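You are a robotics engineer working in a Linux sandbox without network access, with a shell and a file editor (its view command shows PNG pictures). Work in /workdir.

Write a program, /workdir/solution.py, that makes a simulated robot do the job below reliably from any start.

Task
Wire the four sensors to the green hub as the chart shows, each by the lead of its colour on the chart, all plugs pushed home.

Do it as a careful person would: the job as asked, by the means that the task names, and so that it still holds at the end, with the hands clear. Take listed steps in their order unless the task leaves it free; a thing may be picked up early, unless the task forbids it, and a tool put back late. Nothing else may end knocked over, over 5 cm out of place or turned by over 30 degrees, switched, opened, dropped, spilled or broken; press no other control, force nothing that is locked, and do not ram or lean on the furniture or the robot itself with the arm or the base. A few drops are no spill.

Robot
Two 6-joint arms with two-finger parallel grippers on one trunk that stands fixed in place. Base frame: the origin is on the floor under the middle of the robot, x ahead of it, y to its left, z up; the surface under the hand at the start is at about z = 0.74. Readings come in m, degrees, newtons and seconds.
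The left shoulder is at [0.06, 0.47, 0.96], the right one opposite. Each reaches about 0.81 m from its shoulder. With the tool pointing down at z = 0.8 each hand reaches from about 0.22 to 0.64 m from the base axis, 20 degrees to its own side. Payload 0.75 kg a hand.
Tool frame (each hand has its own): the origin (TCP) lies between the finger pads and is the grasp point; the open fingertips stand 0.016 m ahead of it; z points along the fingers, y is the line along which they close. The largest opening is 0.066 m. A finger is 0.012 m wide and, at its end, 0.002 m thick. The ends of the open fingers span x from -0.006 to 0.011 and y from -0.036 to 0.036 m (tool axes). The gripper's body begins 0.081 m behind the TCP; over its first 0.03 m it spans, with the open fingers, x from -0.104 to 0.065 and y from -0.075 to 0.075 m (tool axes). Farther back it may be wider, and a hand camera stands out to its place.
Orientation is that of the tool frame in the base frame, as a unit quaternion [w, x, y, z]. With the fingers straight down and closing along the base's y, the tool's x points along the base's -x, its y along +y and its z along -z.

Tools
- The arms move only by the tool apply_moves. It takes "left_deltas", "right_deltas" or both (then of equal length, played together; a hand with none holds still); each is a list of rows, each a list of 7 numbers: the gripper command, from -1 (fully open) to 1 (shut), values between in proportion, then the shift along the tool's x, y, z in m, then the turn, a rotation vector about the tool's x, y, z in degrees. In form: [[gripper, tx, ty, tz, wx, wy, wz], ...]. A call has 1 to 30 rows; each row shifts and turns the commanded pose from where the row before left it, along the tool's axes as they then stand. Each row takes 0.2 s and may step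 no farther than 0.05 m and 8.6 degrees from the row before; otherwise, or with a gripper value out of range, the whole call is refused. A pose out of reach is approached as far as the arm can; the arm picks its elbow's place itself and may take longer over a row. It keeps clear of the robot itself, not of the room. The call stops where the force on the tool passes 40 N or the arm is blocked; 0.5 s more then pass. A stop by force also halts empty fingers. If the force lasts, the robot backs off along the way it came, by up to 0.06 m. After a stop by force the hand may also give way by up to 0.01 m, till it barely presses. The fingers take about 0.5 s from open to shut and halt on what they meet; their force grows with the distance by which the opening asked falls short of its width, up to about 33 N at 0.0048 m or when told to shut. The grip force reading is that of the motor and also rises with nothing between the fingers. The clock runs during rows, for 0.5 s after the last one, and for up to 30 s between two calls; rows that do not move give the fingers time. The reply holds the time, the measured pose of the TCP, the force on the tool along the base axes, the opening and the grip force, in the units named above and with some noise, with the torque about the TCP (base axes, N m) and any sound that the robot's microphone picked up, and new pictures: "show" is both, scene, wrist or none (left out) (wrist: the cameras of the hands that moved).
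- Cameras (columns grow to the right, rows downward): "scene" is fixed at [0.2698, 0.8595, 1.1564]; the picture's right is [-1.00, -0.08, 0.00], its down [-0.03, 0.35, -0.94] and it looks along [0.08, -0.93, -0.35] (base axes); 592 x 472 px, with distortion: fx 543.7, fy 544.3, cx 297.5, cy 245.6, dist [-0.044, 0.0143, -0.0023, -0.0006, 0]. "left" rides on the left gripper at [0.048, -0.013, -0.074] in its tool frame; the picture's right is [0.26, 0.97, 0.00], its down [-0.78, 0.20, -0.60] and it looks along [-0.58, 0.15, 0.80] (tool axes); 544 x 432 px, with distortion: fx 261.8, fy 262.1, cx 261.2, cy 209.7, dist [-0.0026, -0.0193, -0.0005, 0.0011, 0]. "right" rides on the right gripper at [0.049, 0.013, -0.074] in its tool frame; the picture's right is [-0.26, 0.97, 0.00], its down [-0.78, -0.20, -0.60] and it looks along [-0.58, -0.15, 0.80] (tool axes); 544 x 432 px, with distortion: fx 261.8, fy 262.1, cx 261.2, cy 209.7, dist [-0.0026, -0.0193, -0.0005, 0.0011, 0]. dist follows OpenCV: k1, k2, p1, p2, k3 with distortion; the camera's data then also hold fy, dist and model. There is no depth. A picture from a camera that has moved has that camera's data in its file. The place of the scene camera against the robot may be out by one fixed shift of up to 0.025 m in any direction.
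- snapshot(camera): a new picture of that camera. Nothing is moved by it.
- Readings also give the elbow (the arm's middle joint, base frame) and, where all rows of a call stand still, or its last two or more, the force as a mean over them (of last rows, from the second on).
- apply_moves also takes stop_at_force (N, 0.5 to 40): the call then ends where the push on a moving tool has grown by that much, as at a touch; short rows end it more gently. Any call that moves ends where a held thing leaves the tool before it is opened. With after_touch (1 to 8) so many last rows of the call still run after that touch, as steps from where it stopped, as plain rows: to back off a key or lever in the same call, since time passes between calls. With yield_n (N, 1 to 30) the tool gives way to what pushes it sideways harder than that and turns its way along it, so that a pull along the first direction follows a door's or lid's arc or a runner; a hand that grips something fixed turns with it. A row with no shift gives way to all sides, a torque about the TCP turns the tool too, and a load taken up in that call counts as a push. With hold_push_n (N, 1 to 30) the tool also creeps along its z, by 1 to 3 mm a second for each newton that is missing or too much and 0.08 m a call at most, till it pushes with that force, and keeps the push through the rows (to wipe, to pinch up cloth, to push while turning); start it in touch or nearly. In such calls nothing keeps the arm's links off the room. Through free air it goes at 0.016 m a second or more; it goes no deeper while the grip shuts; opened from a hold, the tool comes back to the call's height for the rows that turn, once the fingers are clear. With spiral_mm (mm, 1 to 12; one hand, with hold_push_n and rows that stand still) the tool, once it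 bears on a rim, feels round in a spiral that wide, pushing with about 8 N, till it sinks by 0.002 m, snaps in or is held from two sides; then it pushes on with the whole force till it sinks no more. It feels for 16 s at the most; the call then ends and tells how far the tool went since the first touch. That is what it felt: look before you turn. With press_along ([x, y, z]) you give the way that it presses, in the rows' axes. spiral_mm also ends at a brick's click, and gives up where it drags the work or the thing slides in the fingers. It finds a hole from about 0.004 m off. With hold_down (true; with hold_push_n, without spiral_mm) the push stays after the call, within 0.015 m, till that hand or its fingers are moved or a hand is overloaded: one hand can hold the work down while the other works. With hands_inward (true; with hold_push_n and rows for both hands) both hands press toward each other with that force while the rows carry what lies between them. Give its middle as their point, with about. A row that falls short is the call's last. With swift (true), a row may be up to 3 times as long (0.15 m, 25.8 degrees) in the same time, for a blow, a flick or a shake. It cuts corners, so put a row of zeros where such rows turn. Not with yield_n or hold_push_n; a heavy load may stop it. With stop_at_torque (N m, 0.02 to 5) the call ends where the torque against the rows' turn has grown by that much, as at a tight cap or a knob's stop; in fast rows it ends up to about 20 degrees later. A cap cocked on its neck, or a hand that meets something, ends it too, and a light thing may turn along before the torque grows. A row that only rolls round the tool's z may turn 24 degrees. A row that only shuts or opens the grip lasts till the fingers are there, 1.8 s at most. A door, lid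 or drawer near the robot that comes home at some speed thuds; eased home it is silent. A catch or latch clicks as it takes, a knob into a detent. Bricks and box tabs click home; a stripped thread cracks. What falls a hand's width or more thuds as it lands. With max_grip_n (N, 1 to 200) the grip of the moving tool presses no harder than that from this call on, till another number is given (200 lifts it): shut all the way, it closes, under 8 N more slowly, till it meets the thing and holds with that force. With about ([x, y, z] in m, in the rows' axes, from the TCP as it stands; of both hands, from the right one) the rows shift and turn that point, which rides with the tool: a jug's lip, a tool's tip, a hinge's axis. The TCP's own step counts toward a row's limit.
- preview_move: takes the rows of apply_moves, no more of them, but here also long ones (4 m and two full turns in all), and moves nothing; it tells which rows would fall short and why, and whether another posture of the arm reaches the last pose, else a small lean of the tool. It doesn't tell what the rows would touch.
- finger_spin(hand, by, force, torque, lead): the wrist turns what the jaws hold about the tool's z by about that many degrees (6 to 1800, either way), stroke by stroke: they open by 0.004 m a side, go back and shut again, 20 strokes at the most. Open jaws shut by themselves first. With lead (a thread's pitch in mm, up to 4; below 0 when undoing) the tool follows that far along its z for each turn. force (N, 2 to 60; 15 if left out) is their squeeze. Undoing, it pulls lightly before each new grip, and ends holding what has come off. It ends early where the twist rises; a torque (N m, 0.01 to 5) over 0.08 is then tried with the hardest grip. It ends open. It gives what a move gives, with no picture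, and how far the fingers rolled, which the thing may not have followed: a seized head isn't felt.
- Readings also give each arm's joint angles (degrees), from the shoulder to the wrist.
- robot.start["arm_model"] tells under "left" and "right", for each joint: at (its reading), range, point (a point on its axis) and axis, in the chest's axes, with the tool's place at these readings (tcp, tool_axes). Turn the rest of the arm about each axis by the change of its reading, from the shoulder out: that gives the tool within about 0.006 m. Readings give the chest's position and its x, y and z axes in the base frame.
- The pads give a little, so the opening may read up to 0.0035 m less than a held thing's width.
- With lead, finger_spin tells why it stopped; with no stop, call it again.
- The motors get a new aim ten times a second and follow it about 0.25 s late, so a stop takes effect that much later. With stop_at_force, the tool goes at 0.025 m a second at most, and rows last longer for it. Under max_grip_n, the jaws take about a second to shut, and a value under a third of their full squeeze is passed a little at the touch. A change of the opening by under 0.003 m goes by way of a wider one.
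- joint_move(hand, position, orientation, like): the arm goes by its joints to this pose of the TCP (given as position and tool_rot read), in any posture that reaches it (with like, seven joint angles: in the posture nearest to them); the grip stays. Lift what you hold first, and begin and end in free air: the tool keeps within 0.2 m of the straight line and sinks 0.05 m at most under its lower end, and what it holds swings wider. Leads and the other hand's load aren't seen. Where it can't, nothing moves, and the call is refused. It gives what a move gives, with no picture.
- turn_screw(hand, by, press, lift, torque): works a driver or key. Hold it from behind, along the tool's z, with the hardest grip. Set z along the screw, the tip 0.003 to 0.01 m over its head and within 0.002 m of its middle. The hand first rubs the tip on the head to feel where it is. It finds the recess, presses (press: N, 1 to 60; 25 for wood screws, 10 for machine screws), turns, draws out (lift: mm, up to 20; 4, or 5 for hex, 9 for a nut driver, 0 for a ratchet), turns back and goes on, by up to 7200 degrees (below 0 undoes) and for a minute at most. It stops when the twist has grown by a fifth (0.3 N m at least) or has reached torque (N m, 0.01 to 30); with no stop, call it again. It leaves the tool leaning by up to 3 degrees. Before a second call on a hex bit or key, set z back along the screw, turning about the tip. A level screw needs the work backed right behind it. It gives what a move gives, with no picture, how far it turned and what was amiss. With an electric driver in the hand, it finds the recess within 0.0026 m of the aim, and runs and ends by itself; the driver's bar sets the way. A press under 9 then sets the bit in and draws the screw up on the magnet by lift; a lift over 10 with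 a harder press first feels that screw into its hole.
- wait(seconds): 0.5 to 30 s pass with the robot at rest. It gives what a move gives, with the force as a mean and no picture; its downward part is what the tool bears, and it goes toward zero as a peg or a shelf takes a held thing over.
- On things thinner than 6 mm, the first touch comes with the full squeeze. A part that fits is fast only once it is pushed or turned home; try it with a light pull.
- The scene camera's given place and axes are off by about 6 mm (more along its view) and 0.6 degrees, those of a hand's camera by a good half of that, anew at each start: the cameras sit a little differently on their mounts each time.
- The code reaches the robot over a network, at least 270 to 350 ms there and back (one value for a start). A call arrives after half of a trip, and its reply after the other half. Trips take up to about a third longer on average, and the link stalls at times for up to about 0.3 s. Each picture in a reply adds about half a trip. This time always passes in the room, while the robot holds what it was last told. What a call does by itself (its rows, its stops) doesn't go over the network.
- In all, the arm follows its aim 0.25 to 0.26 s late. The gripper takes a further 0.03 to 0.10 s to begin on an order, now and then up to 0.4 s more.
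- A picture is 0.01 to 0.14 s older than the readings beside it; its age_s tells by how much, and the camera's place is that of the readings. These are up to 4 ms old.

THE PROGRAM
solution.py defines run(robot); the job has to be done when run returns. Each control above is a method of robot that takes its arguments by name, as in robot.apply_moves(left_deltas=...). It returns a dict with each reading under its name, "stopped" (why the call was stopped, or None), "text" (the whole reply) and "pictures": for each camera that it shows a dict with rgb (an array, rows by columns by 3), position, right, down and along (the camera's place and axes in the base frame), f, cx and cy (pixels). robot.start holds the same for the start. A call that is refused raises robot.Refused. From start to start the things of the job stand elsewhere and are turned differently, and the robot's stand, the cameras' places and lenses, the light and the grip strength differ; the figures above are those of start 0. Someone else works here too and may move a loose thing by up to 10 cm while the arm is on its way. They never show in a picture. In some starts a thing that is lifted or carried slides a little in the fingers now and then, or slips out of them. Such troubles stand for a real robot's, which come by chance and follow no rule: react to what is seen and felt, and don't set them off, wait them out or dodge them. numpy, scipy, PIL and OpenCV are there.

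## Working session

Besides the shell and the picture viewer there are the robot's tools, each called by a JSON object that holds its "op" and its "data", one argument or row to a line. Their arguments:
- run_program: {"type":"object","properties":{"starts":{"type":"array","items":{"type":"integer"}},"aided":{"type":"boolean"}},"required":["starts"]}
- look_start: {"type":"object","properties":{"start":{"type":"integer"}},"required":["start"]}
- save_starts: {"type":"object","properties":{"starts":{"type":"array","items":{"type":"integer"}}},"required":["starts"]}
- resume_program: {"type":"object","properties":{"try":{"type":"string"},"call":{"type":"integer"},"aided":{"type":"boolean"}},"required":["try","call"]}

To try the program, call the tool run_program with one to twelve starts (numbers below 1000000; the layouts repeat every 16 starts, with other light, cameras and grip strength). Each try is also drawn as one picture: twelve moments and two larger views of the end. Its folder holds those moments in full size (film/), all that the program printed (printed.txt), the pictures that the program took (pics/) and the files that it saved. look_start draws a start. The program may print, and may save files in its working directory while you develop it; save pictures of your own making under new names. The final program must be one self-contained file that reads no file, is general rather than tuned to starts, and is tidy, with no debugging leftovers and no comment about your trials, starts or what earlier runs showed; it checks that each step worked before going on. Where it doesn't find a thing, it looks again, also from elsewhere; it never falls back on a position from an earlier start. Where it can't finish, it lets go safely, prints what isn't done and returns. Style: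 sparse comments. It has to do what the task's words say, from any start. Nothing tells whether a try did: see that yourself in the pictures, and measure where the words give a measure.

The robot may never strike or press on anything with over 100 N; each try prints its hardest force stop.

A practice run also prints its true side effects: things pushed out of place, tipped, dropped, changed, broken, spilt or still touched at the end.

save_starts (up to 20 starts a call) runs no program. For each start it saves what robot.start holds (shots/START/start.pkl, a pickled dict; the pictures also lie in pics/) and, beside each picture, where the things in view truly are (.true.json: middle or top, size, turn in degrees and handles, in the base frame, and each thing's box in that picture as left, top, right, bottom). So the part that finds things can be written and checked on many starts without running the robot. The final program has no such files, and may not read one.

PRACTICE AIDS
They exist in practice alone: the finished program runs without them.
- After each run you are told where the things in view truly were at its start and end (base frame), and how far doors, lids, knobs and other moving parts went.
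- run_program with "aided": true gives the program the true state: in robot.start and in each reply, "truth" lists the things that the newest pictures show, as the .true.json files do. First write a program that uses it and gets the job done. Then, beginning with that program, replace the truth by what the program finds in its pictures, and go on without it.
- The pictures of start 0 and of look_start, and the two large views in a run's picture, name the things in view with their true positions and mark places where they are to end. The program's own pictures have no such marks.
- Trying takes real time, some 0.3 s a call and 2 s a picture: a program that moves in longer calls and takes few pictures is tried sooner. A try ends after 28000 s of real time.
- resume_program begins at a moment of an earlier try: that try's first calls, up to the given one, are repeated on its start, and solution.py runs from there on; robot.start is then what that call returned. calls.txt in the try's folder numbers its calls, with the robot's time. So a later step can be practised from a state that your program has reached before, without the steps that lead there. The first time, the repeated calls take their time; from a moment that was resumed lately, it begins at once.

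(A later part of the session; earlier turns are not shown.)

```bash
cd /workdir && md5sum solution.py /tmp/final_v2.py && ls src dev && wc -l src/*.py solution.py && grep -n "GENTLE\|CABLE_WIDTHS\|FIRM" src/*.py
```

```text
d869ed1e7761f33ab9e56174780b98c5  solution.py
d869ed1e7761f33ab9e56174780b98c5  /tmp/final_v2.py
dev:
G.pkl
base.py
bench_det.py
build.sh
cal3.py
cal4.py
calib.py
calib2.py
cam.py
dbg.py
drop.py
ed.py
exp.py
first.py
half.py
insp.py
kin.py
lag.py
lib.py
montage.py
p_chart.py
rec.py
replay.py
seg.sh
show.py
show2.py
sum.sh
t_squeeze.py
truth.py

src:
00_head.py
10_view.py
20_rail.py
22_fingers.py
25_plug.py
27_chart.py
30_arm.py
35_hand.py
38_grip.py
39_bench.py
40_plan.py
45_job.py
    59 src/00_head.py
    86 src/10_view.py
   146 src/20_rail.py
    50 src/22_fingers.py
   157 src/25_plug.py
   107 src/27_chart.py
    97 src/30_arm.py
   195 src/35_hand.py
    67 src/38_grip.py
   160 src/39_bench.py
   211 src/40_plan.py
   410 src/45_job.py
  1745 solution.py
  3490 total
src/30_arm.py:6:GENTLE, FIRM = 8, 200
src/35_hand.py:185:    def grasp(self, opening, force=FIRM, hold=4, **options):
src/45_job.py:11:PLUG_WIDTHS, CABLE_WIDTHS = (0.011, 0.0158), (0.0008, 0.005)
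src/45_job.py:105:        hand.grasp(0.002, GENTLE, hold=2)
src/45_job.py:135:        for force in (GENTLE, FIRM):
src/45_job.py:188:        hand.grasp(0.001, GENTLE, hold=6)
src/45_job.py:189:        if not hand.spans(CABLE_WIDTHS):
```

```bash
cd /workdir && cat src/45_job.py
```

```text
# ---------------------------------------------------------------- the job

# Places to look from: x, y and z as in Hand.ahead, then yaw, pitch and roll.
SURVEY = ((-0.15, 0.06, 0.18, 0, 25, 0), (-0.09, 0.10, 0.10, 0, 22, 20), (-0.14, 0.06, 0.11, 25, 5, 0),
          (-0.22, 0.08, 0.11, 0, -5, 0), (-0.13, 0.16, 0.11, -70, 15, 0), (-0.16, 0.32, 0.14, -85, 0, 0))
# Yaw, pitch and roll of the hand for a steep look at a seated plug.
CLOSE_LOOKS = ((-60, 15, 0), (0, 8, 18), (-35, 12, 8))
# Where the pin's tip halts on its way to the socket, to be steered.
APPROACH = (-0.021, -0.018, -0.015, -0.012, -0.009, -0.0065, -0.004, -0.002)
PLUG_WIDTHS, CABLE_WIDTHS = (0.011, 0.0158), (0.0008, 0.005)


class Job:
    def __init__(self, robot):
        self.robot = robot
        rail = rail_guess([View(pic) for pic in robot.start['pictures'].values()])
        self.hands = [Hand(robot, side, rail) for side in ('left', 'right')]
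        self.bench, self.chart = Bench(rail), Chart()
        self.planner = Planner(self.hands, self.bench)
        self.wanted, self.active, self.checked = None, None, set()
        self.searches, self.reseats = Counter(), Counter()

    # Looking

    def other(self):
        return self.hands[self.active is self.hands[0]]

    def use(self, hand):
        if self.active is not hand:
            self.hands[hand is self.hands[0]].park()
            self.active = hand

    def look(self, hand, T):
        hand.travel(T, show='wrist')
        view = hand.see()
        self.bench.note(view)
        if not self.wanted:
            self.chart.note(view)
        return view

    def survey(self, hand, seek=None, stray=False):
        """Looks the table over, or only till a plug of the colour sought shows; with stray, from new places."""
        self.use(hand)
        hand.opening = OPEN
        for place in SURVEY:
            T = hand.ahead(*(place + stray * self.planner.dice.uniform(-1, 1, 6) * [0.04, 0.06, 0.01, 35, 12, 10]))
            if not (seek and self.bench.loose[seek]) and self.planner.strain(hand, [T], OPEN) < np.inf:
                self.look(hand, T)

    def search(self, colour):
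        """Looks for a lead's loose plug, with each hand in turn, and then where its cable goes out of sight."""
        before = self.searches[colour]
        self.searches[colour] += 1
        self.survey(self.other() if before else self.active, colour, stray=before > 1)
        end = self.bench.hidden_end(colour, self.planner.dice) if before and not self.bench.loose[colour] else None
        if end is None:
            return
        for hand, yaw in product((self.active, self.other()), self.planner.dice.permutation([0, 45, -45, 90, -90])):
            T = pose([min(end[0, 3], -0.04), end[1, 3], 0.1], yaw, 5)
            if self.planner.strain(hand, [T], OPEN) < np.inf:
                self.use(hand)
                view = self.look(hand, T)
                self.bench.loose[colour] = self.bench.loose[colour] or [Plug(colour, end, 1.2, view, hidden=True)]
                return

    def read_chart(self):
        for side, pitch in ((0.04, 50), (0.15, 50), (-0.06, 42), (0.1, 34)):
            for hand in (self.active, self.other()):
                self.wanted = self.chart.wiring()
                T = pose([-0.13, side * hand.sign, 0.23], 0, pitch)
                if not self.wanted and hand.joints(T) is not None:
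                    self.use(hand)
                    self.look(hand, T)
        self.wanted = self.chart.wiring()

    def find_again(self, plug, view):
        """The plug as the newest picture shows it."""
        fresh = [p for p in self.bench.loose[plug.colour] if p.view is view and p.distance(plug) < 0.03
                 and p.T[:3, 0] @ plug.T[:3, 0] > 0.7]
        if not fresh:
            self.bench.forget(plug)
            raise Trouble(f'the {plug.colour} plug is no longer where it was seen')
        return min(fresh, key=plug.distance)

    def refit(self, hand, view, colour, loose=False):
        """Measures where the plug sits in the fingers."""
        spread = (0.003, 0.001, 0.002, 1e-4, 0.1, 0.015) if loose else (0.002, 0.0007, 0.0008, 1e-4, 0.06, 0.012)
        T0 = hand.tool() @ hand.held
        fits = [fit_plug(view, colour, T0, s, held=True) for s in (spread, (0.002, 0.0007, 0.0004, 1e-4, 0.008, 0.012))]
        if max(share for _, share in fits) < 0.8:
            fits += [fit_plug(view, colour, T0 @ step([x, 0, 0, 0, a, 0]), spread, held=True)
                     for x in (-0.008, -0.004, 0, 0.004, 0.008) for a in (-0.25, 0, 0.25)]
        merits = [share - 0.015 * max(np.degrees(abs(gap(T0, T)[4])) - 3, 0) for T, share in fits]
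        merits[0] += 0.03
        T, share = fits[np.argmax(merits)]
        if share < 0.6 or not hand.spans(PLUG_WIDTHS):
            raise Trouble(f'the {colour} plug does not sit well in the fingers')
        hand.held = inv(hand.tool()) @ T

    # Handling

    def dive(self, hand, T):
        """Goes down to just above T with the fingers shut, so that no arched cable gets between them."""
        hand.grasp(0.002, GENTLE, hold=2)
        hand.go(shifted(T, z=0.06), above(T, 0.03), above(T, 0.021))
        hand.grasp(0.028, show='wrist')
        return hand.see()

    @staticmethod
    def land(hand, T, opening):
        hand.opening = opening
        hand.go(above(T, 0.011))
        hand.go(T, free=False)

    def pick(self, move):
        hand, colour = move.hand, move.plug.colour
        hand.opening = 0.04
        move.plug.fails += 1
        move.plug = self.find_again(move.plug, self.look(hand, shifted(move.grip.tool(level(move.plug.T)), z=0.065)))
        grip = self.planner.best_grip(hand, move.plug, move.grip.pitch, move.kind)[1]
        if grip is None:
            raise Trouble(f'the {colour} plug cannot be gripped where it lies now')
        T = grip.tool(level(move.plug.T))
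        view = self.dive(hand, T)
        for _ in range(3):
            self.bench.note(view, [colour])
            move.plug = self.find_again(move.plug, view)
            T, before = grip.tool(level(move.plug.T)), T
            if np.linalg.norm(T[:3, 3] - before[:3, 3]) < 0.006:
                break
            hand.go(above(T, 0.021), show='wrist')
            view = hand.see()
        self.land(hand, T, grip.opening)
        for force in (GENTLE, FIRM):
            hand.grasp(0, force, hold=6)
            if not hand.spans(PLUG_WIDTHS):
                raise Trouble(f'the fingers did not close on the {colour} plug alone')
        along = (inv(hand.tool() @ grip.held) @ move.plug.T)[0, 3]
        hand.held = grip.held @ frame(p=[along, 0, 0])
        hand.go(shifted(hand.tool(), z=0.015), shifted(T, x=min(-0.055 - T[0, 3], 0), z=0.05), show='wrist')
        view = hand.see()
        if overlaid(view, colour, hand.tool() @ hand.held) > 0.06:
            move.plug.fails += 2
            hand.go(shifted(T, z=0.015))
            hand.go(T, free=False)
            hand.let_go()
            raise Trouble(f'a cable lies across the {colour} plug')
        self.bench.stir(colour)
        self.refit(hand, view, colour, loose=True)

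    def lay(self, move):
        """Puts the held plug down where it can be taken up again."""
        hand = move.hand
        spot = self.planner.best_spot(hand, move.plug, hand.held, move.y, self.planner.seats(move.y))[1]
        if spot is None:
            spot = level(hand.tool() @ hand.held)
            spot[0, 3] = min(spot[0, 3], -0.11)
        T = spot @ inv(hand.held)
        T = shifted(T, z=max(0.001 - gripper(T, hand.width)[:, 2].min(), 0.0005))
        hand.travel(shifted(T, z=0.015))
        hand.go(T, free=False)
        hand.let_go()

    def relay(self, move):
        self.pick(move)
        self.lay(move)
        self.step_back(move.hand)

    def tug(self, move):
        """Draws a plug out by its cable from under other things or from where no hand can take it."""
        hand, plug = move.hand, move.plug
        plug.fails += plug.hidden
        if plug.hidden and plug.fails > 1:
            self.bench.forget(plug)
        hand.opening = 0.04
        self.look(hand, shifted(self.tug_pose(hand, plug)[0], z=0.075))
        plug = min(self.bench.loose[plug.colour], key=plug.distance, default=plug)
        T, pull = self.tug_pose(hand, plug)
        self.bench.note(self.dive(hand, T), [])
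        between = np.array([(x, y, 0.016) for x in (-0.004, 0.004, 0.012) for y in (-0.002, 0, 0.002)])
        shown, aside = max((self.bench.paint(apply(T, between + y * EY), [plug.colour]).mean() - abs(y), y)
                           for y in np.arange(-8, 9) / 1000)
        if shown < 0.3:
            raise Trouble(f'the {plug.colour} cable is not where it was seen')
        T = T @ frame(p=[0, aside, 0])
        self.land(hand, T, 0.024)
        hand.grasp(0.001, GENTLE, hold=6)
        if not hand.spans(CABLE_WIDTHS):
            raise Trouble(f'the fingers did not close on the {plug.colour} cable alone')
        hand.go(shifted(T, z=0.012), free=False, show='wrist')
        if pinched(hand.see(), hand.tool()) != [plug.colour]:
            raise Trouble(f'the fingers do not hold the {plug.colour} cable alone')
        self.bench.stir(plug.colour)
        hand.go(*(shifted(P @ T, z=0.002) for P in pull), free=False)
        hand.let_go(0.02)
        self.step_back(hand)

    def tug_pose(self, hand, plug):
        _, _, T, pull = self.planner.best_tug(plug, [hand])
        if T is None:
            raise Trouble(f'the {plug.colour} cable cannot be gripped')
        return T, pull

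    def step_back(self, hand):
        """Rises toward the rail, so that a seated lead that a finger has dragged along goes slack and drops off."""
        hand.opening = 0.05
        x, _, z = hand.tool()[:3, 3]
        self.look(hand, shifted(hand.tool(), x=np.clip(-0.14 - x, 0, 0.04), z=max(0.09 - z, 0)))

    def connect(self, move):
        hand, colour, y = move.hand, move.plug.colour, move.y
        self.pick(move)
        self.planner.misses[y, hand, move.grip.pitch] += 1
        roll = self.planner.best_roll(hand, y, hand.held)[1]
        if roll is None:
            raise Trouble(f'the {colour} plug cannot reach its socket as it is held')

        def aim(x):
            return socket_pose(y, x, roll) @ inv(hand.held)

        hand.travel(aim(-0.044), show='wrist')
        # The pictures tell the pin's height least well, so further tries aim a little above and below.
        for lift in (0, 0.0015, -0.0015, 0.003):
            self.refit(hand, hand.see(), colour, loose=True)
            hand.go(aim(-0.033))
            hand.go(aim(-0.024), show='wrist')
            self.refit(hand, hand.see(), colour)
            if clearance(aim(HOME_X), hand.width, self.bench.seated) < 0.001:
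                raise Trouble(f'the {colour} plug has slid too far in the fingers')
            if self.push(hand, colour, np.array([0, y, SOCKET_Z + lift]), aim(-0.024), APPROACH):
                self.bench.seated[y] = colour
                hand.let_go(0.024)
                return self.check(y)
            if not hand.spans(PLUG_WIDTHS):
                raise Trouble(f'the {colour} plug has slipped out of the fingers')
            hand.go(aim(-0.044), show='wrist')
        raise Trouble(f'the {colour} plug does not go into its socket')

    def push(self, hand, colour, socket, T, stations=(), most=24):
        """Steers the pin to the socket and presses harder step by step till it snaps in. False if it doesn't."""
        trim = np.zeros(3)

        def tip():
            return apply(hand.tool() @ hand.held, TIP * EX) - socket

        def advance(x, force, **options):
            p = socket + x * EX + trim - T[:3, :3] @ apply(hand.held, TIP * EX)
            return hand.press(frame(T[:3, :3], p), force * EX, socket, **options)

        hand.brace(shifted(hand.tool(), x=0.02))
        for x in stations:
            looking = x in (-0.015, -0.004)
            if not advance(x, 0, hold=int(looking), show='wrist' if looking else 'none'):
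                return False
            if looking:
                self.refit(hand, hand.see(), colour)
            trim -= 0.5 * (tip() - x * EX)
        if stations and np.hypot(*tip()[1:]) > 0.002:
            return False
        force, snaps = 1.0, hand.sounds['snap']
        while hand.sounds['snap'] == snaps:
            depth = tip()[0]
            trim[1:] -= 0.3 * tip()[1:] * (depth > 0.004)
            if force > most or (force > 8 and depth < 0.0025):
                return False
            if not advance(min(depth + 0.004, HOME_X + 0.001), force, hold=0) and hand.sounds['snap'] == snaps:
                return False
            force += np.clip((37 - np.linalg.norm(hand.force)) / 2.5, 1, 3.5)
        hand.press(hand.tool(), 2 * EX, socket, hold=0)
        return True

    # Checking

    def inspect(self, y, view):
        """How far the plug in the socket at y stands out from home; None if the picture shows none there."""
        fits = [fit_plug(view, self.wanted[y], socket_pose(y, HOME_X - out), (0.003, 0.0005, 0.0005, 1e-4, 0.02, 0.02))
                for out in (0, 0.005, 0.01)]
        T, share = max(fits, key=lambda f: f[1])
        return HOME_X - TIP - T[0, 3] if share > 0.45 else None

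    def check(self, y):
        """Looks at the plug in the socket at y, from up to three places, and pushes it home if it stands out."""
        out = None
        for yaw, pitch, roll in CLOSE_LOOKS:
            poses = {hand: pose([-0.035, y, 0.09], hand.sign * yaw, pitch, hand.sign * roll) for hand in self.hands}
            cost, hand = least(*((self.planner.strain(h, [T], 0.06, y) + 2 * (h is not self.active), h)
                                 for h, T in poses.items()))
            if out is None and cost < np.inf:
                self.use(hand)
                hand.opening = 0.06
                hand.travel(poses[hand], show='wrist')
                view = hand.see()
                out = self.inspect(y, view) if view.anchored else None
        if out is None:
            del self.bench.seated[y]
            raise Trouble(f'the {self.wanted[y]} plug is not in its socket')
        if out > min(0.0001 + 0.0004 * self.reseats[y], 0.002):
            self.reseat(y, out)
        else:
            self.checked.add(y)

    def reseat(self, y, out):
        self.reseats[y] += 1
        seats = self.planner.seats(y)
        if not seats:
            raise Trouble(f'the {self.wanted[y]} plug stands out of its socket and cannot be gripped')
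        _, hand, pitch = seats[0]
        self.planner.misses[y, hand, pitch] += 1
        held, plug = Grip(pitch, 0).held, socket_pose(y, HOME_X - out)
        T = socket_pose(y, HOME_X - out, self.planner.best_roll(hand, y, held)[1]) @ inv(held)
        self.use(hand)
        hand.opening = 0.026
        hand.travel(T @ frame(p=[0, 0, -0.035]), show='wrist')
        hand.see()
        for back in (0.018, 0.008, 0):
            hand.go(T @ frame(p=[0, 0, -back]), free=back > 0)
        hand.grasp(0)
        hand.held = inv(hand.tool()) @ plug
        try:
            self.push(hand, self.wanted[y], np.array([0, y, SOCKET_Z]), hand.tool(), most=15)
        finally:
            hand.let_go(0.024)

    # The whole

    def recover(self, move):
        """Gets the working hand empty and clear of the bench."""
        hand = self.active
        if move and hand.held is not None and hand.width > 0.008:
            with self.guard():
                if apply(hand.tool() @ hand.held, TIP * EX)[0] > -0.01 and hand.tool()[2, 3] > 0.035:
                    hand.go(shifted(hand.tool(), x=-0.03), free=False)
                self.lay(move)
        with self.guard():
            if hand.held is not None or hand.tool()[2, 3] < 0.03:
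                hand.let_go()
        with self.guard():
            self.step_back(hand)

    @contextmanager
    def guard(self, then=lambda: None):
        try:
            yield
        except (Trouble, self.robot.Refused) as trouble:
            print(trouble)
            then()

    def carry_out(self, move):
        colour, self.checked = move.plug.colour, set()
        self.planner.tries[colour][move.kind] += 1
        self.planner.last = colour, move.y
        self.use(move.hand)
        getattr(self, move.kind)(move)
        self.searches[colour] = 0
        if move.kind == 'connect':
            self.planner.tries[colour].clear()

    def wire(self):
        """Works till nothing is left to do. All plugs are checked at the end, and whenever one is heard to come out."""
        pops = 0
        for rounds_left in range(160, 0, -1):
            move = self.planner.next_move(self.wanted, self.active)
            lost = [colour for colour in self.bench.lost() if self.searches[colour] < (2 if move else 10)]
            unchecked = set(self.bench.seated) - self.checked
            heard = sum(hand.sounds['pop'] for hand in self.hands)
            pops = pops if unchecked else heard
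            with self.guard(lambda: self.recover(move)):
                if rounds_left < 20 or heard > pops or not (lost or self.bench.plugs()):
                    if not unchecked:
                        return
                    self.check(max(unchecked, key=lambda y: y * self.active.sign))
                elif lost:
                    self.search(lost[0])
                elif move:
                    self.carry_out(move)
                else:
                    self.bench.stir(self.bench.plugs()[0].colour)

    def run(self):
        for hand in self.hands:
            if self.active:
                hand.rebase(self.active.base)
            with self.guard():
                self.survey(hand)
        self.bench.rail = inv(self.active.base)
        with self.guard():
            self.read_chart()
        if self.wanted:
            self.wire()
        for hand in sorted(self.hands, key=lambda h: h is not self.active):
            with self.guard():
                hand.park()
        self.report()

    def report(self):
        if not self.wanted:
            return print('Not done: the chart could not be read, so nothing was wired.')
        names = {**{y: f'hub port {n}' for n, y in PORTS.items()}, **{y: f'the {c} sensor' for c, y in SENSORS.items()}}
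        for y, colour in self.wanted.items():
            if y not in self.bench.seated:
                print(f'Not done: the {colour} lead is not plugged into {names[y]}.')
            elif y not in self.checked:
                print(f'Not done: the {colour} plug in {names[y]} was not seen to be home.')
        if len(self.checked) == len(self.wanted):
            print('All eight plugs are home.')


def run(robot):
    Job(robot).run()
```

```bash
cd /workdir && cat src/00_head.py src/30_arm.py src/35_hand.py src/38_grip.py
```

```text
from collections import Counter
from contextlib import contextmanager
from dataclasses import dataclass
from itertools import permutations, product

import cv2
import numpy as np
from scipy.ndimage import map_coordinates
from scipy.optimize import least_squares
from scipy.spatial.transform import Rotation as Rot

EX, EY, EZ = np.eye(3)
TABLE_Z = 0.74


def unit(v):
    return v / (np.linalg.norm(v, axis=-1, keepdims=True) + 1e-12)


def turn(axis, degrees):
    return Rot.from_rotvec(np.asarray(axis) * np.radians(degrees)).as_matrix()


def rotvec(R):
    return Rot.from_matrix(R).as_rotvec()


def frame(R=np.eye(3), p=(0, 0, 0)):
    T = np.eye(4)
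    T[:3, :3], T[:3, 3] = R, p
    return T


def inv(T):
    return frame(T[:3, :3].T, -T[:3, :3].T @ T[:3, 3])


def apply(T, P):
    return np.asarray(P) @ T[:3, :3].T + T[:3, 3]


def step(x):
    """The frame of a shift x[:3] and a rotation vector x[3:]."""
    return frame(Rot.from_rotvec(x[3:]).as_matrix(), x[:3])


def gap(A, B):
    """Shift and rotation vector from frame A to frame B, in A's axes."""
    D = inv(A) @ B
    return np.r_[D[:3, 3], rotvec(D[:3, :3])]


def heading(v):
    return np.degrees(np.arctan2(v[1], v[0]))


def wrap(degrees):
    return (degrees + 180) % 360 - 180


# ---------------------------------------------------------------- the arms

DOWN = np.diag([-1.0, 1, -1])
OPEN = 0.066
GENTLE, FIRM = 8, 200
TRAVEL_Z, TRAVEL_X = 0.08, -0.075


def pose(p, yaw=0.0, pitch=0.0, roll=0.0):
    """Tool frame: fingers down, camera behind; pitch tips the fingers ahead, roll leans the wrist to the left."""
    return frame(turn(EZ, yaw) @ turn(EX, -roll) @ turn(EY, -pitch) @ DOWN, p)


class Arm:
    """Kinematics and commands of one arm, in the base frame as its motors read it."""

    def __init__(self, robot, side):
        self.robot, self.side, self.sign = robot, side, 1 if side == 'left' else -1
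        start = robot.start
        model = start['arm_model'][side]
        self.used = [i for i, a in enumerate(model['axis']) if np.linalg.norm(a) > 0.5]
        chest = frame(np.array(start['chest axes']).T, start['chest position'])
        self.at = np.array(model['at'])[self.used]
        self.low, self.high = np.array(model['range'])[self.used].T
        self.axes = unit(np.array(model['axis'])[self.used] @ chest[:3, :3].T)
        self.points = apply(chest, np.array(model['point'])[self.used])
        self.home = chest @ frame(Rot.from_matrix(np.array(model['tool_axes']).T).as_matrix(), model['tcp'])
        self.cross = np.array([np.cross(np.eye(3), a) for a in self.axes])
        self.sounds = Counter()
        self.read(start)
        self.cmd = self.q.copy()
        self.opening = self.width
        self.mount = inv(self.chain(self.q)[0]) @ View(start['pictures'][side]).T

    def chain(self, q):
        """Tool frame, joint axes and points on them at joint angles q."""
        a = np.radians(q - self.at)[:, None, None]
        turns = np.eye(3) + np.sin(a) * self.cross + (1 - np.cos(a)) * self.cross @ self.cross
        R, t, axes, points = np.eye(3), np.zeros(3), np.empty((6, 3)), np.empty((6, 3))
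        for i, (o, M) in enumerate(zip(self.points, turns)):
            axes[i], points[i] = R @ self.axes[i], R @ o + t
            t, R = t + R @ (o - M @ o), R @ M
        return frame(R, t) @ self.home, axes, points

    def solve(self, goal, q, model=None):
        """Joint angles near q that put the tool at goal, or None."""
        q = np.array(q, float)
        for _ in range(30):
            T, axes, points = (model or self.chain)(q)
            e = np.r_[goal[:3, 3] - T[:3, 3], 0.2 * rotvec(goal[:3, :3] @ T[:3, :3].T)]
            if np.abs(e).max() < 2e-5:
                return q
            J = np.vstack([np.cross(axes, T[:3, 3] - points).T, 0.2 * axes.T])
            d = np.degrees(np.linalg.solve(J.T @ J + 1e-6 * np.eye(6), J.T @ e))
            q = np.clip(q + d * min(1, 25 / np.abs(d).max()), self.low, self.high)
        return None

    def read(self, reply):
        s = self.side
        w, x, y, z = reply[s + '_tool_rot']
        T = frame(Rot.from_quat([x, y, z, w]).as_matrix(), reply[s + '_position'])
        coarse = np.array(reply[s + '_joint angles'])[self.used]
        fine = self.solve(T, coarse)
        self.q = coarse if fine is None or np.abs(fine - coarse).max() > 1 else fine
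        self.force = np.array(reply[s + '_wrist_force'])
        self.width = reply[s + '_grip_width']
        self.reply = reply
        self.sounds.update(word for word in ('snap', 'pop') if word in str(reply.get('heard')))

    def drive(self, path=(), hold=1, ease=True, **options):
        """Sends the commanded joints through the given angles. False if the robot stopped short."""
        qs = [self.cmd]
        for q in path:
            qs += list(np.linspace(qs[-1], q, int(np.abs(q - qs[-1]).max() / 4) + 2)[1:])
        Ts = [self.chain(q)[0] for q in qs]
        gaps = np.reshape([gap(A, B) for A, B in zip(Ts, Ts[1:])], (-1, 2, 3))
        run = np.r_[0, np.cumsum((np.linalg.norm(gaps, axis=2) / [0.04, 0.12]).max(1) + 1e-6)]
        # Slowing to the end keeps the joints from coasting past their usual lag.
        marks, stride = [run[-1]], 0.025 if ease else 0.2
        while marks[0] > 1.3 * stride:
            marks.insert(0, marks[0] - min(stride, max(0.3, 0.55 * marks[0])))
            stride = min(2.2 * stride, 0.9) if ease else stride
        grip, rows, T0 = float(np.clip(1 - 2 * self.opening / OPEN, -1, 1)), [], Ts[0]
        for mark in marks if path else ():
            T = self.chain(np.array([np.interp(mark, run, column) for column in np.transpose(qs)]))[0]
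            d, T0 = gap(T0, T), T
            rows.append([grip, *map(float, d[:3]), *map(float, np.degrees(d[3:]))])
        rows += [[grip, 0, 0, 0, 0, 0, 0]] * hold
        for i in range(0, len(rows), 30):
            last = options if i + 30 >= len(rows) else {}
            self.read(self.robot.apply_moves(**{self.side + '_deltas': rows[i:i + 30]}, **last))
            if self.reply['stopped'] or 'out of reach' in self.reply['text']:
                self.cmd = self.q.copy()
                return False
        self.cmd = qs[-1]
        return True


class Trouble(Exception):
    """A step that did not work."""


class Hand(Arm):
    """An arm that knows where its tool truly is on the bench, from what its camera has seen of the rail."""

    # Unknowns: joint zeros, camera mount (shift, turn), base on the bench (x, y, z, yaw).
    SPREAD = np.r_[0.01, 0.006, 0.008, 0.04, 0.04, 0.05, [0.0007] * 3, [0.004] * 3, 0.02, 0.02, 0.004, 0.04]
    SCATTER = np.r_[[0.001] * 3, [0.005] * 3]
    # A joint trails its command by BIAS + SLACK (degrees) while it turns up, by BIAS - SLACK while it turns down.
    BIAS = np.array([0, -0.6, 0.05, -0.2, -0.2, 0])
    SLACK = np.array([0.15, 1.2, 0.45, 0.35, 0.25, 0.4])
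    STIFFNESS = np.array([150, 300, 380, 50, 100, 30])

    def __init__(self, robot, side, bench):
        super().__init__(robot, side)
        self.lens, self.gauged = self.mount, False
        self.sights, self.held = [], None
        self.bias, self.way = self.BIAS.copy(), np.zeros(6)
        self.rebase(inv(bench))
        self.gauge(View(robot.start['pictures'][side]))

    def gauge(self, view):
        lens = fit_mount(view, self.mount, self.width)
        if lens is not None:
            self.lens, self.gauged = lens, True
            self.adopt(self.errors)

    def rebase(self, base):
        self.base0 = base
        self.adopt(np.zeros(len(self.SPREAD)))

    def find_rail(self, view):
        """Places the base by a first close picture, in which one hub port is easily taken for the next."""
        def matches(base):
            fit = fit_rail(view, base @ view.T, 36, True)
            return len(fit[2]) if fit else 0

        view.T = self.chain(self.q)[0] @ self.eye
        guesses = (self.base0, inv(rail_guess([view])))
        self.rebase(max((shifted(base, y=y) for base in guesses for y in (0, -0.042, 0.042)), key=matches))

    def adopt(self, x):
        self.errors = x
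        self.zeros = np.degrees(x[:6])
        self.eye = self.lens @ step(x[6:12])
        self.base = step(np.r_[x[12:15], 0, 0, x[15]]) @ self.base0
        self.local = np.eye(4)

    def true_chain(self, q):
        T, axes, points = self.chain(q + self.zeros)
        B = self.local @ self.base
        return B @ T, axes @ B[:3, :3].T, apply(B, points)

    def tool(self):
        return self.true_chain(self.q)[0]

    def learn(self, q, T, info):
        weight = np.linalg.inv(np.linalg.inv(info + np.eye(6)) + np.diag(self.SCATTER ** 2))
        self.sights = self.sights[:12] + self.sights[12:][-15:] + [(q, inv(T), np.linalg.cholesky(weight).T)]

        def misfit(x):
            self.adopt(x)
            D = np.array([Ti @ self.base @ self.chain(q + self.zeros)[0] @ self.eye for q, Ti, _ in self.sights])
            d = np.c_[D[:, :3, 3], rotvec(D[:, :3, :3])]
            return np.r_[np.concatenate([s[2] @ e for s, e in zip(self.sights, d)]), x / self.SPREAD]

        self.adopt(least_squares(misfit, self.errors, x_scale=self.SPREAD, loss='soft_l1', f_scale=2, max_nfev=6).x)

    def see(self):
        """The newest picture of this hand, placed on the bench by the rail where it shows."""
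        if self.side not in (self.reply.get('pictures') or {}):
            self.drive(show='wrist')
        view = View(self.reply['pictures'][self.side])
        if not self.gauged and self.width > 0.06:
            self.gauge(view)
        q = self.solve(view.T @ inv(self.mount), self.q)
        if q is not None and np.abs(q - self.q).max() < 1:
            self.q = q
        free = finger_free(view, self.lens, self.width)
        view.clear = free.copy()
        if not self.sights:
            self.find_rail(view)
        view.T = self.tool() @ self.eye
        if self.held is not None:
            hide_plug(view, self.tool() @ self.held)
        rough = len(self.sights) < 2
        fit = fit_rail(view, view.T, 36 if rough else 16, rough)
        needed = 170 if not self.sights else 100 if rough else 28 if self.held is None else 20
        view.anchored = fit is not None and len(fit[2]) >= needed
        if view.anchored and not rough:
            # The fewer edges a fit rests on, the less it may differ from what was expected.
            middle = EDGE_P[fit[2]].mean(0)
            view.anchored = np.linalg.norm(apply(view.T @ inv(fit[0]), middle) - middle) < 0.0003 * len(fit[2])
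        if view.anchored:
            T, info, _ = fit
            self.local = np.eye(4)
            self.learn(self.q, T, info)
            guess = self.tool() @ self.eye
            view.T = guess @ step(np.linalg.solve(info + np.diag(1 / self.SCATTER ** 2), info @ gap(guess, T)))
            self.local = view.T @ inv(guess)
        view.clear = free
        return view

    def joints(self, T, q=None):
        """Joint angles for the tool pose T, sought from q or from the usual posture; None if out of reach."""
        if q is None:
            waist = -self.sign * heading(T[:3, 3] - apply(self.base, self.points[0]))
            q = np.array([waist, 30, 90, 0, 45, waist + self.sign * self.angles(T)[0]])
        q = self.solve(T, np.clip(q, self.low, self.high), self.true_chain)
        return None if q is None or self.room(q) < 0 else q

    def angles(self, T):
        """Yaw, pitch and roll of a tool pose, with the yaw in the range through which the wrist turns."""
        yaw, roll, pitch = Rot.from_matrix(T[:3, :3] @ DOWN).as_euler('ZXY', degrees=True)
        return np.array([wrap(yaw + 45 * self.sign) - 45 * self.sign, -pitch, -roll])

    def room(self, q):
        """Degrees left before a joint's end or a stretched elbow or wrist."""
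        return min((q - self.low).min() - 3, (self.high - q).min() - 3, q[2] - 20, q[4] - 5)

    def route(self, poses):
        """Joint angles along the way through the poses: a straight one where the arm can follow it."""
        q, path = self.q, []
        for A, B in zip((self.tool(), *poses), poses):
            shift, swing = B[:3, 3] - A[:3, 3], self.angles(B) - self.angles(A)
            n = int(max(np.linalg.norm(shift) / 0.02, np.abs(swing).max() / 6)) + 1
            for t in np.arange(1, n + 1) / n:
                found = self.joints(pose(A[:3, 3] + t * shift, *(self.angles(A) + t * swing)), q)
                if found is not None:
                    path.append(q := found)
        if found is None:
            path.append(self.joints(poses[-1]))
        if path[-1] is None:
            raise Trouble(f'the {self.side} hand cannot reach {poses[-1][:3, 3].round(3)}')
        return path

    def go(self, *poses, free=True, **options):
        """Moves the tool through the poses, commanding each joint as far ahead as it trails."""
        q0, orders = self.q, []
        for q in self.route(poses):
            self.way = np.where(np.abs(q - q0) > 0.03, np.sign(q - q0), self.way)
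            orders += [p + self.bias + self.way * self.SLACK for p in ((q,) if orders else (q0, q))]
            q0 = q
        if not self.drive(orders, **options):
            raise Trouble(f'the {self.side} hand was stopped: {self.reply["stopped"] or "out of reach"}')
        if free:
            gain = 1.0 if len(orders) > 5 else 0.6
            self.bias = np.clip(self.bias + gain * (q0 - self.q), self.BIAS - 1.2, self.BIAS + 1.2)

    def brace(self, T):
        """Takes up each joint's slack for a slow move toward T."""
        q = self.solve(T, self.q, self.true_chain)
        if q is not None:
            self.way = np.where(np.abs(q - self.q) > 0.2, np.sign(q - self.q), self.way)

    def press(self, T, force, point, **options):
        """Commands the pose T and, beyond it, as much as the soft joints need to exert force at point."""
        q = self.solve(T, self.q, self.true_chain)
        if q is None:
            raise Trouble(f'the {self.side} hand cannot reach {T[:3, 3].round(3)}')
        _, axes, points = self.true_chain(q)
        torque = np.cross(axes, point - points) @ force
        goal = q + self.bias + self.way * self.SLACK + np.degrees(torque / self.STIFFNESS)
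        return self.drive([np.clip(goal, self.low + 0.5, self.high - 0.5)], ease=False, **options)

    def ahead(self, x, y, z, yaw=0, pitch=0, roll=0):
        """A pose at x and z on the bench and at y from the robot's middle toward this hand's side."""
        return pose([x, apply(self.base, [0.42, self.sign * y, TABLE_Z])[1], z], self.sign * yaw, pitch, self.sign * roll)

    def travel(self, T, **options):
        """Goes to T over the plugs and in front of the rail."""
        ends = []
        for P in (self.tool(), T):
            up = shifted(P, z=max(TRAVEL_Z - P[2, 3], 0))
            ends.append([up, shifted(up, x=min(TRAVEL_X - P[0, 3], 0))])
        self.go(*ends[0], *ends[1][::-1], T, **options)

    def park(self):
        self.travel(self.base @ pose([0.3, self.sign * 0.37, 0.98]), hold=0, ease=False, free=False)

    def grasp(self, opening, force=FIRM, hold=4, **options):
        self.opening = opening
        self.drive(hold=hold, max_grip_n=force, **options)

    def spans(self, widths):
        return widths[0] < self.width < widths[1]

    def let_go(self, opening=0.03):
        self.grasp(opening)
        self.held = None
        self.go(self.tool() @ frame(p=[0, 0, -0.03]), free=False, hold=0, ease=False)

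# ---------------------------------------------------------------- ways to hold a plug

HOME_X = 0.010
ROLLS = (0, 10, -10, 18, -18, 26, -26)
PITCHES = (18, 10, 26, 2)
# Finger sections (z, least x, most x, thickness) and corners of the gripper's body, in the tool frame.
FINGER = np.array([(-0.08, -0.022, 0.015, 0.042), (-0.036, -0.018, 0.021, 0.042), (-0.03, -0.0163, 0.018, 0.02),
                   (-0.005, -0.008, 0.0133, 0.0093), (0.016, -0.001, 0.0093, 0.002)])
FINGER_POINTS = np.array([(a + t * (b - a), s * y, z) for z in np.arange(0.016, -0.08, -0.0065)
                          for a, b, y in [[np.interp(z, FINGER[:, 0], FINGER[:, i]) for i in (1, 2, 3)]]
                          for t in (0, 0.5, 1) for s in (0, 0.5, 1)])
GRIPPER_BODY = np.array([(x, s * y, -0.081) for x, y in ((0.065, 0.04), (0.03, 0.075), (-0.03, 0.075), (-0.104, 0.03))
                         for s in (-1, 0, 1)])
ROBOT_BOX = (-1, 0.17, -1, 1, 0, 0.88)


def gripper(T, opening, tips=False):
    """Points on the gripper at T, or on its fingertips alone."""
    P = np.vstack([finger_points(FINGER_POINTS, s, opening) for s in (-1, 1)] + [GRIPPER_BODY])
    return apply(T, P[P[:, 2] > -0.005] if tips else P)


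def box_distance(P, boxes):
    boxes = np.array(boxes)
    d = np.maximum(boxes[:, ::2] - P[:, None], P[:, None] - boxes[:, 1::2])
    return (np.linalg.norm(np.maximum(d, 0), axis=2) + np.minimum(d.max(2), 0)).min()


def clearance(T, opening, seated):
    """Least distance from the gripper at T to the rail and to the plugs seated at the given y."""
    plugs = [box for y in seated for box in ((-0.048, 0, y - 0.008, y + 0.008, 0.034, 0.051),
                                             (-0.066, 0, y - 0.003, y + 0.003, 0.037, 0.046))]
    return box_distance(gripper(T, opening), RAIL_BOXES + plugs)


class Grip:
    """A way to take a plug or a cable off the table, with the lowest fingertip corner just above it."""

    def __init__(self, pitch, roll, along=0.0, opening=0.028, radius=RADIUS):
        self.pitch, self.roll, self.along, self.opening = pitch, roll, along, opening
        p, r = np.radians([pitch, roll])
        tips = 0.11 * radius + 0.0051 * abs(np.sin(p)) * np.cos(r) + radius * abs(np.sin(r))
        self.depth = (radius - tips) / (np.cos(p) * np.cos(r))
        self.held = frame(turn(EY, pitch) @ DOWN, [0.0042, 0, 0.016 - self.depth]) @ frame(p=[-along, 0, 0])

    def tool(self, thing):
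        return thing @ frame(turn(EX, -self.roll)) @ inv(self.held)


def socket_pose(y, x, roll=0.0):
    """Frame of a plug in line with the socket at y, with its tip at x."""
    return frame(turn(EX, -roll), [x - TIP, y, SOCKET_Z])


def shifted(T, x=0.0, y=0.0, z=0.0):
    return frame(p=[x, y, z]) @ T


def above(T, height):
    """The tool pose T drawn back along the fingers till it is that much higher."""
    return T @ frame(p=[0, 0, height / T[2, 2]])


def level(plug):
    return plug_frame([plug[0, 3], plug[1, 3], RADIUS], [plug[0, 0], plug[1, 0], 0])
```

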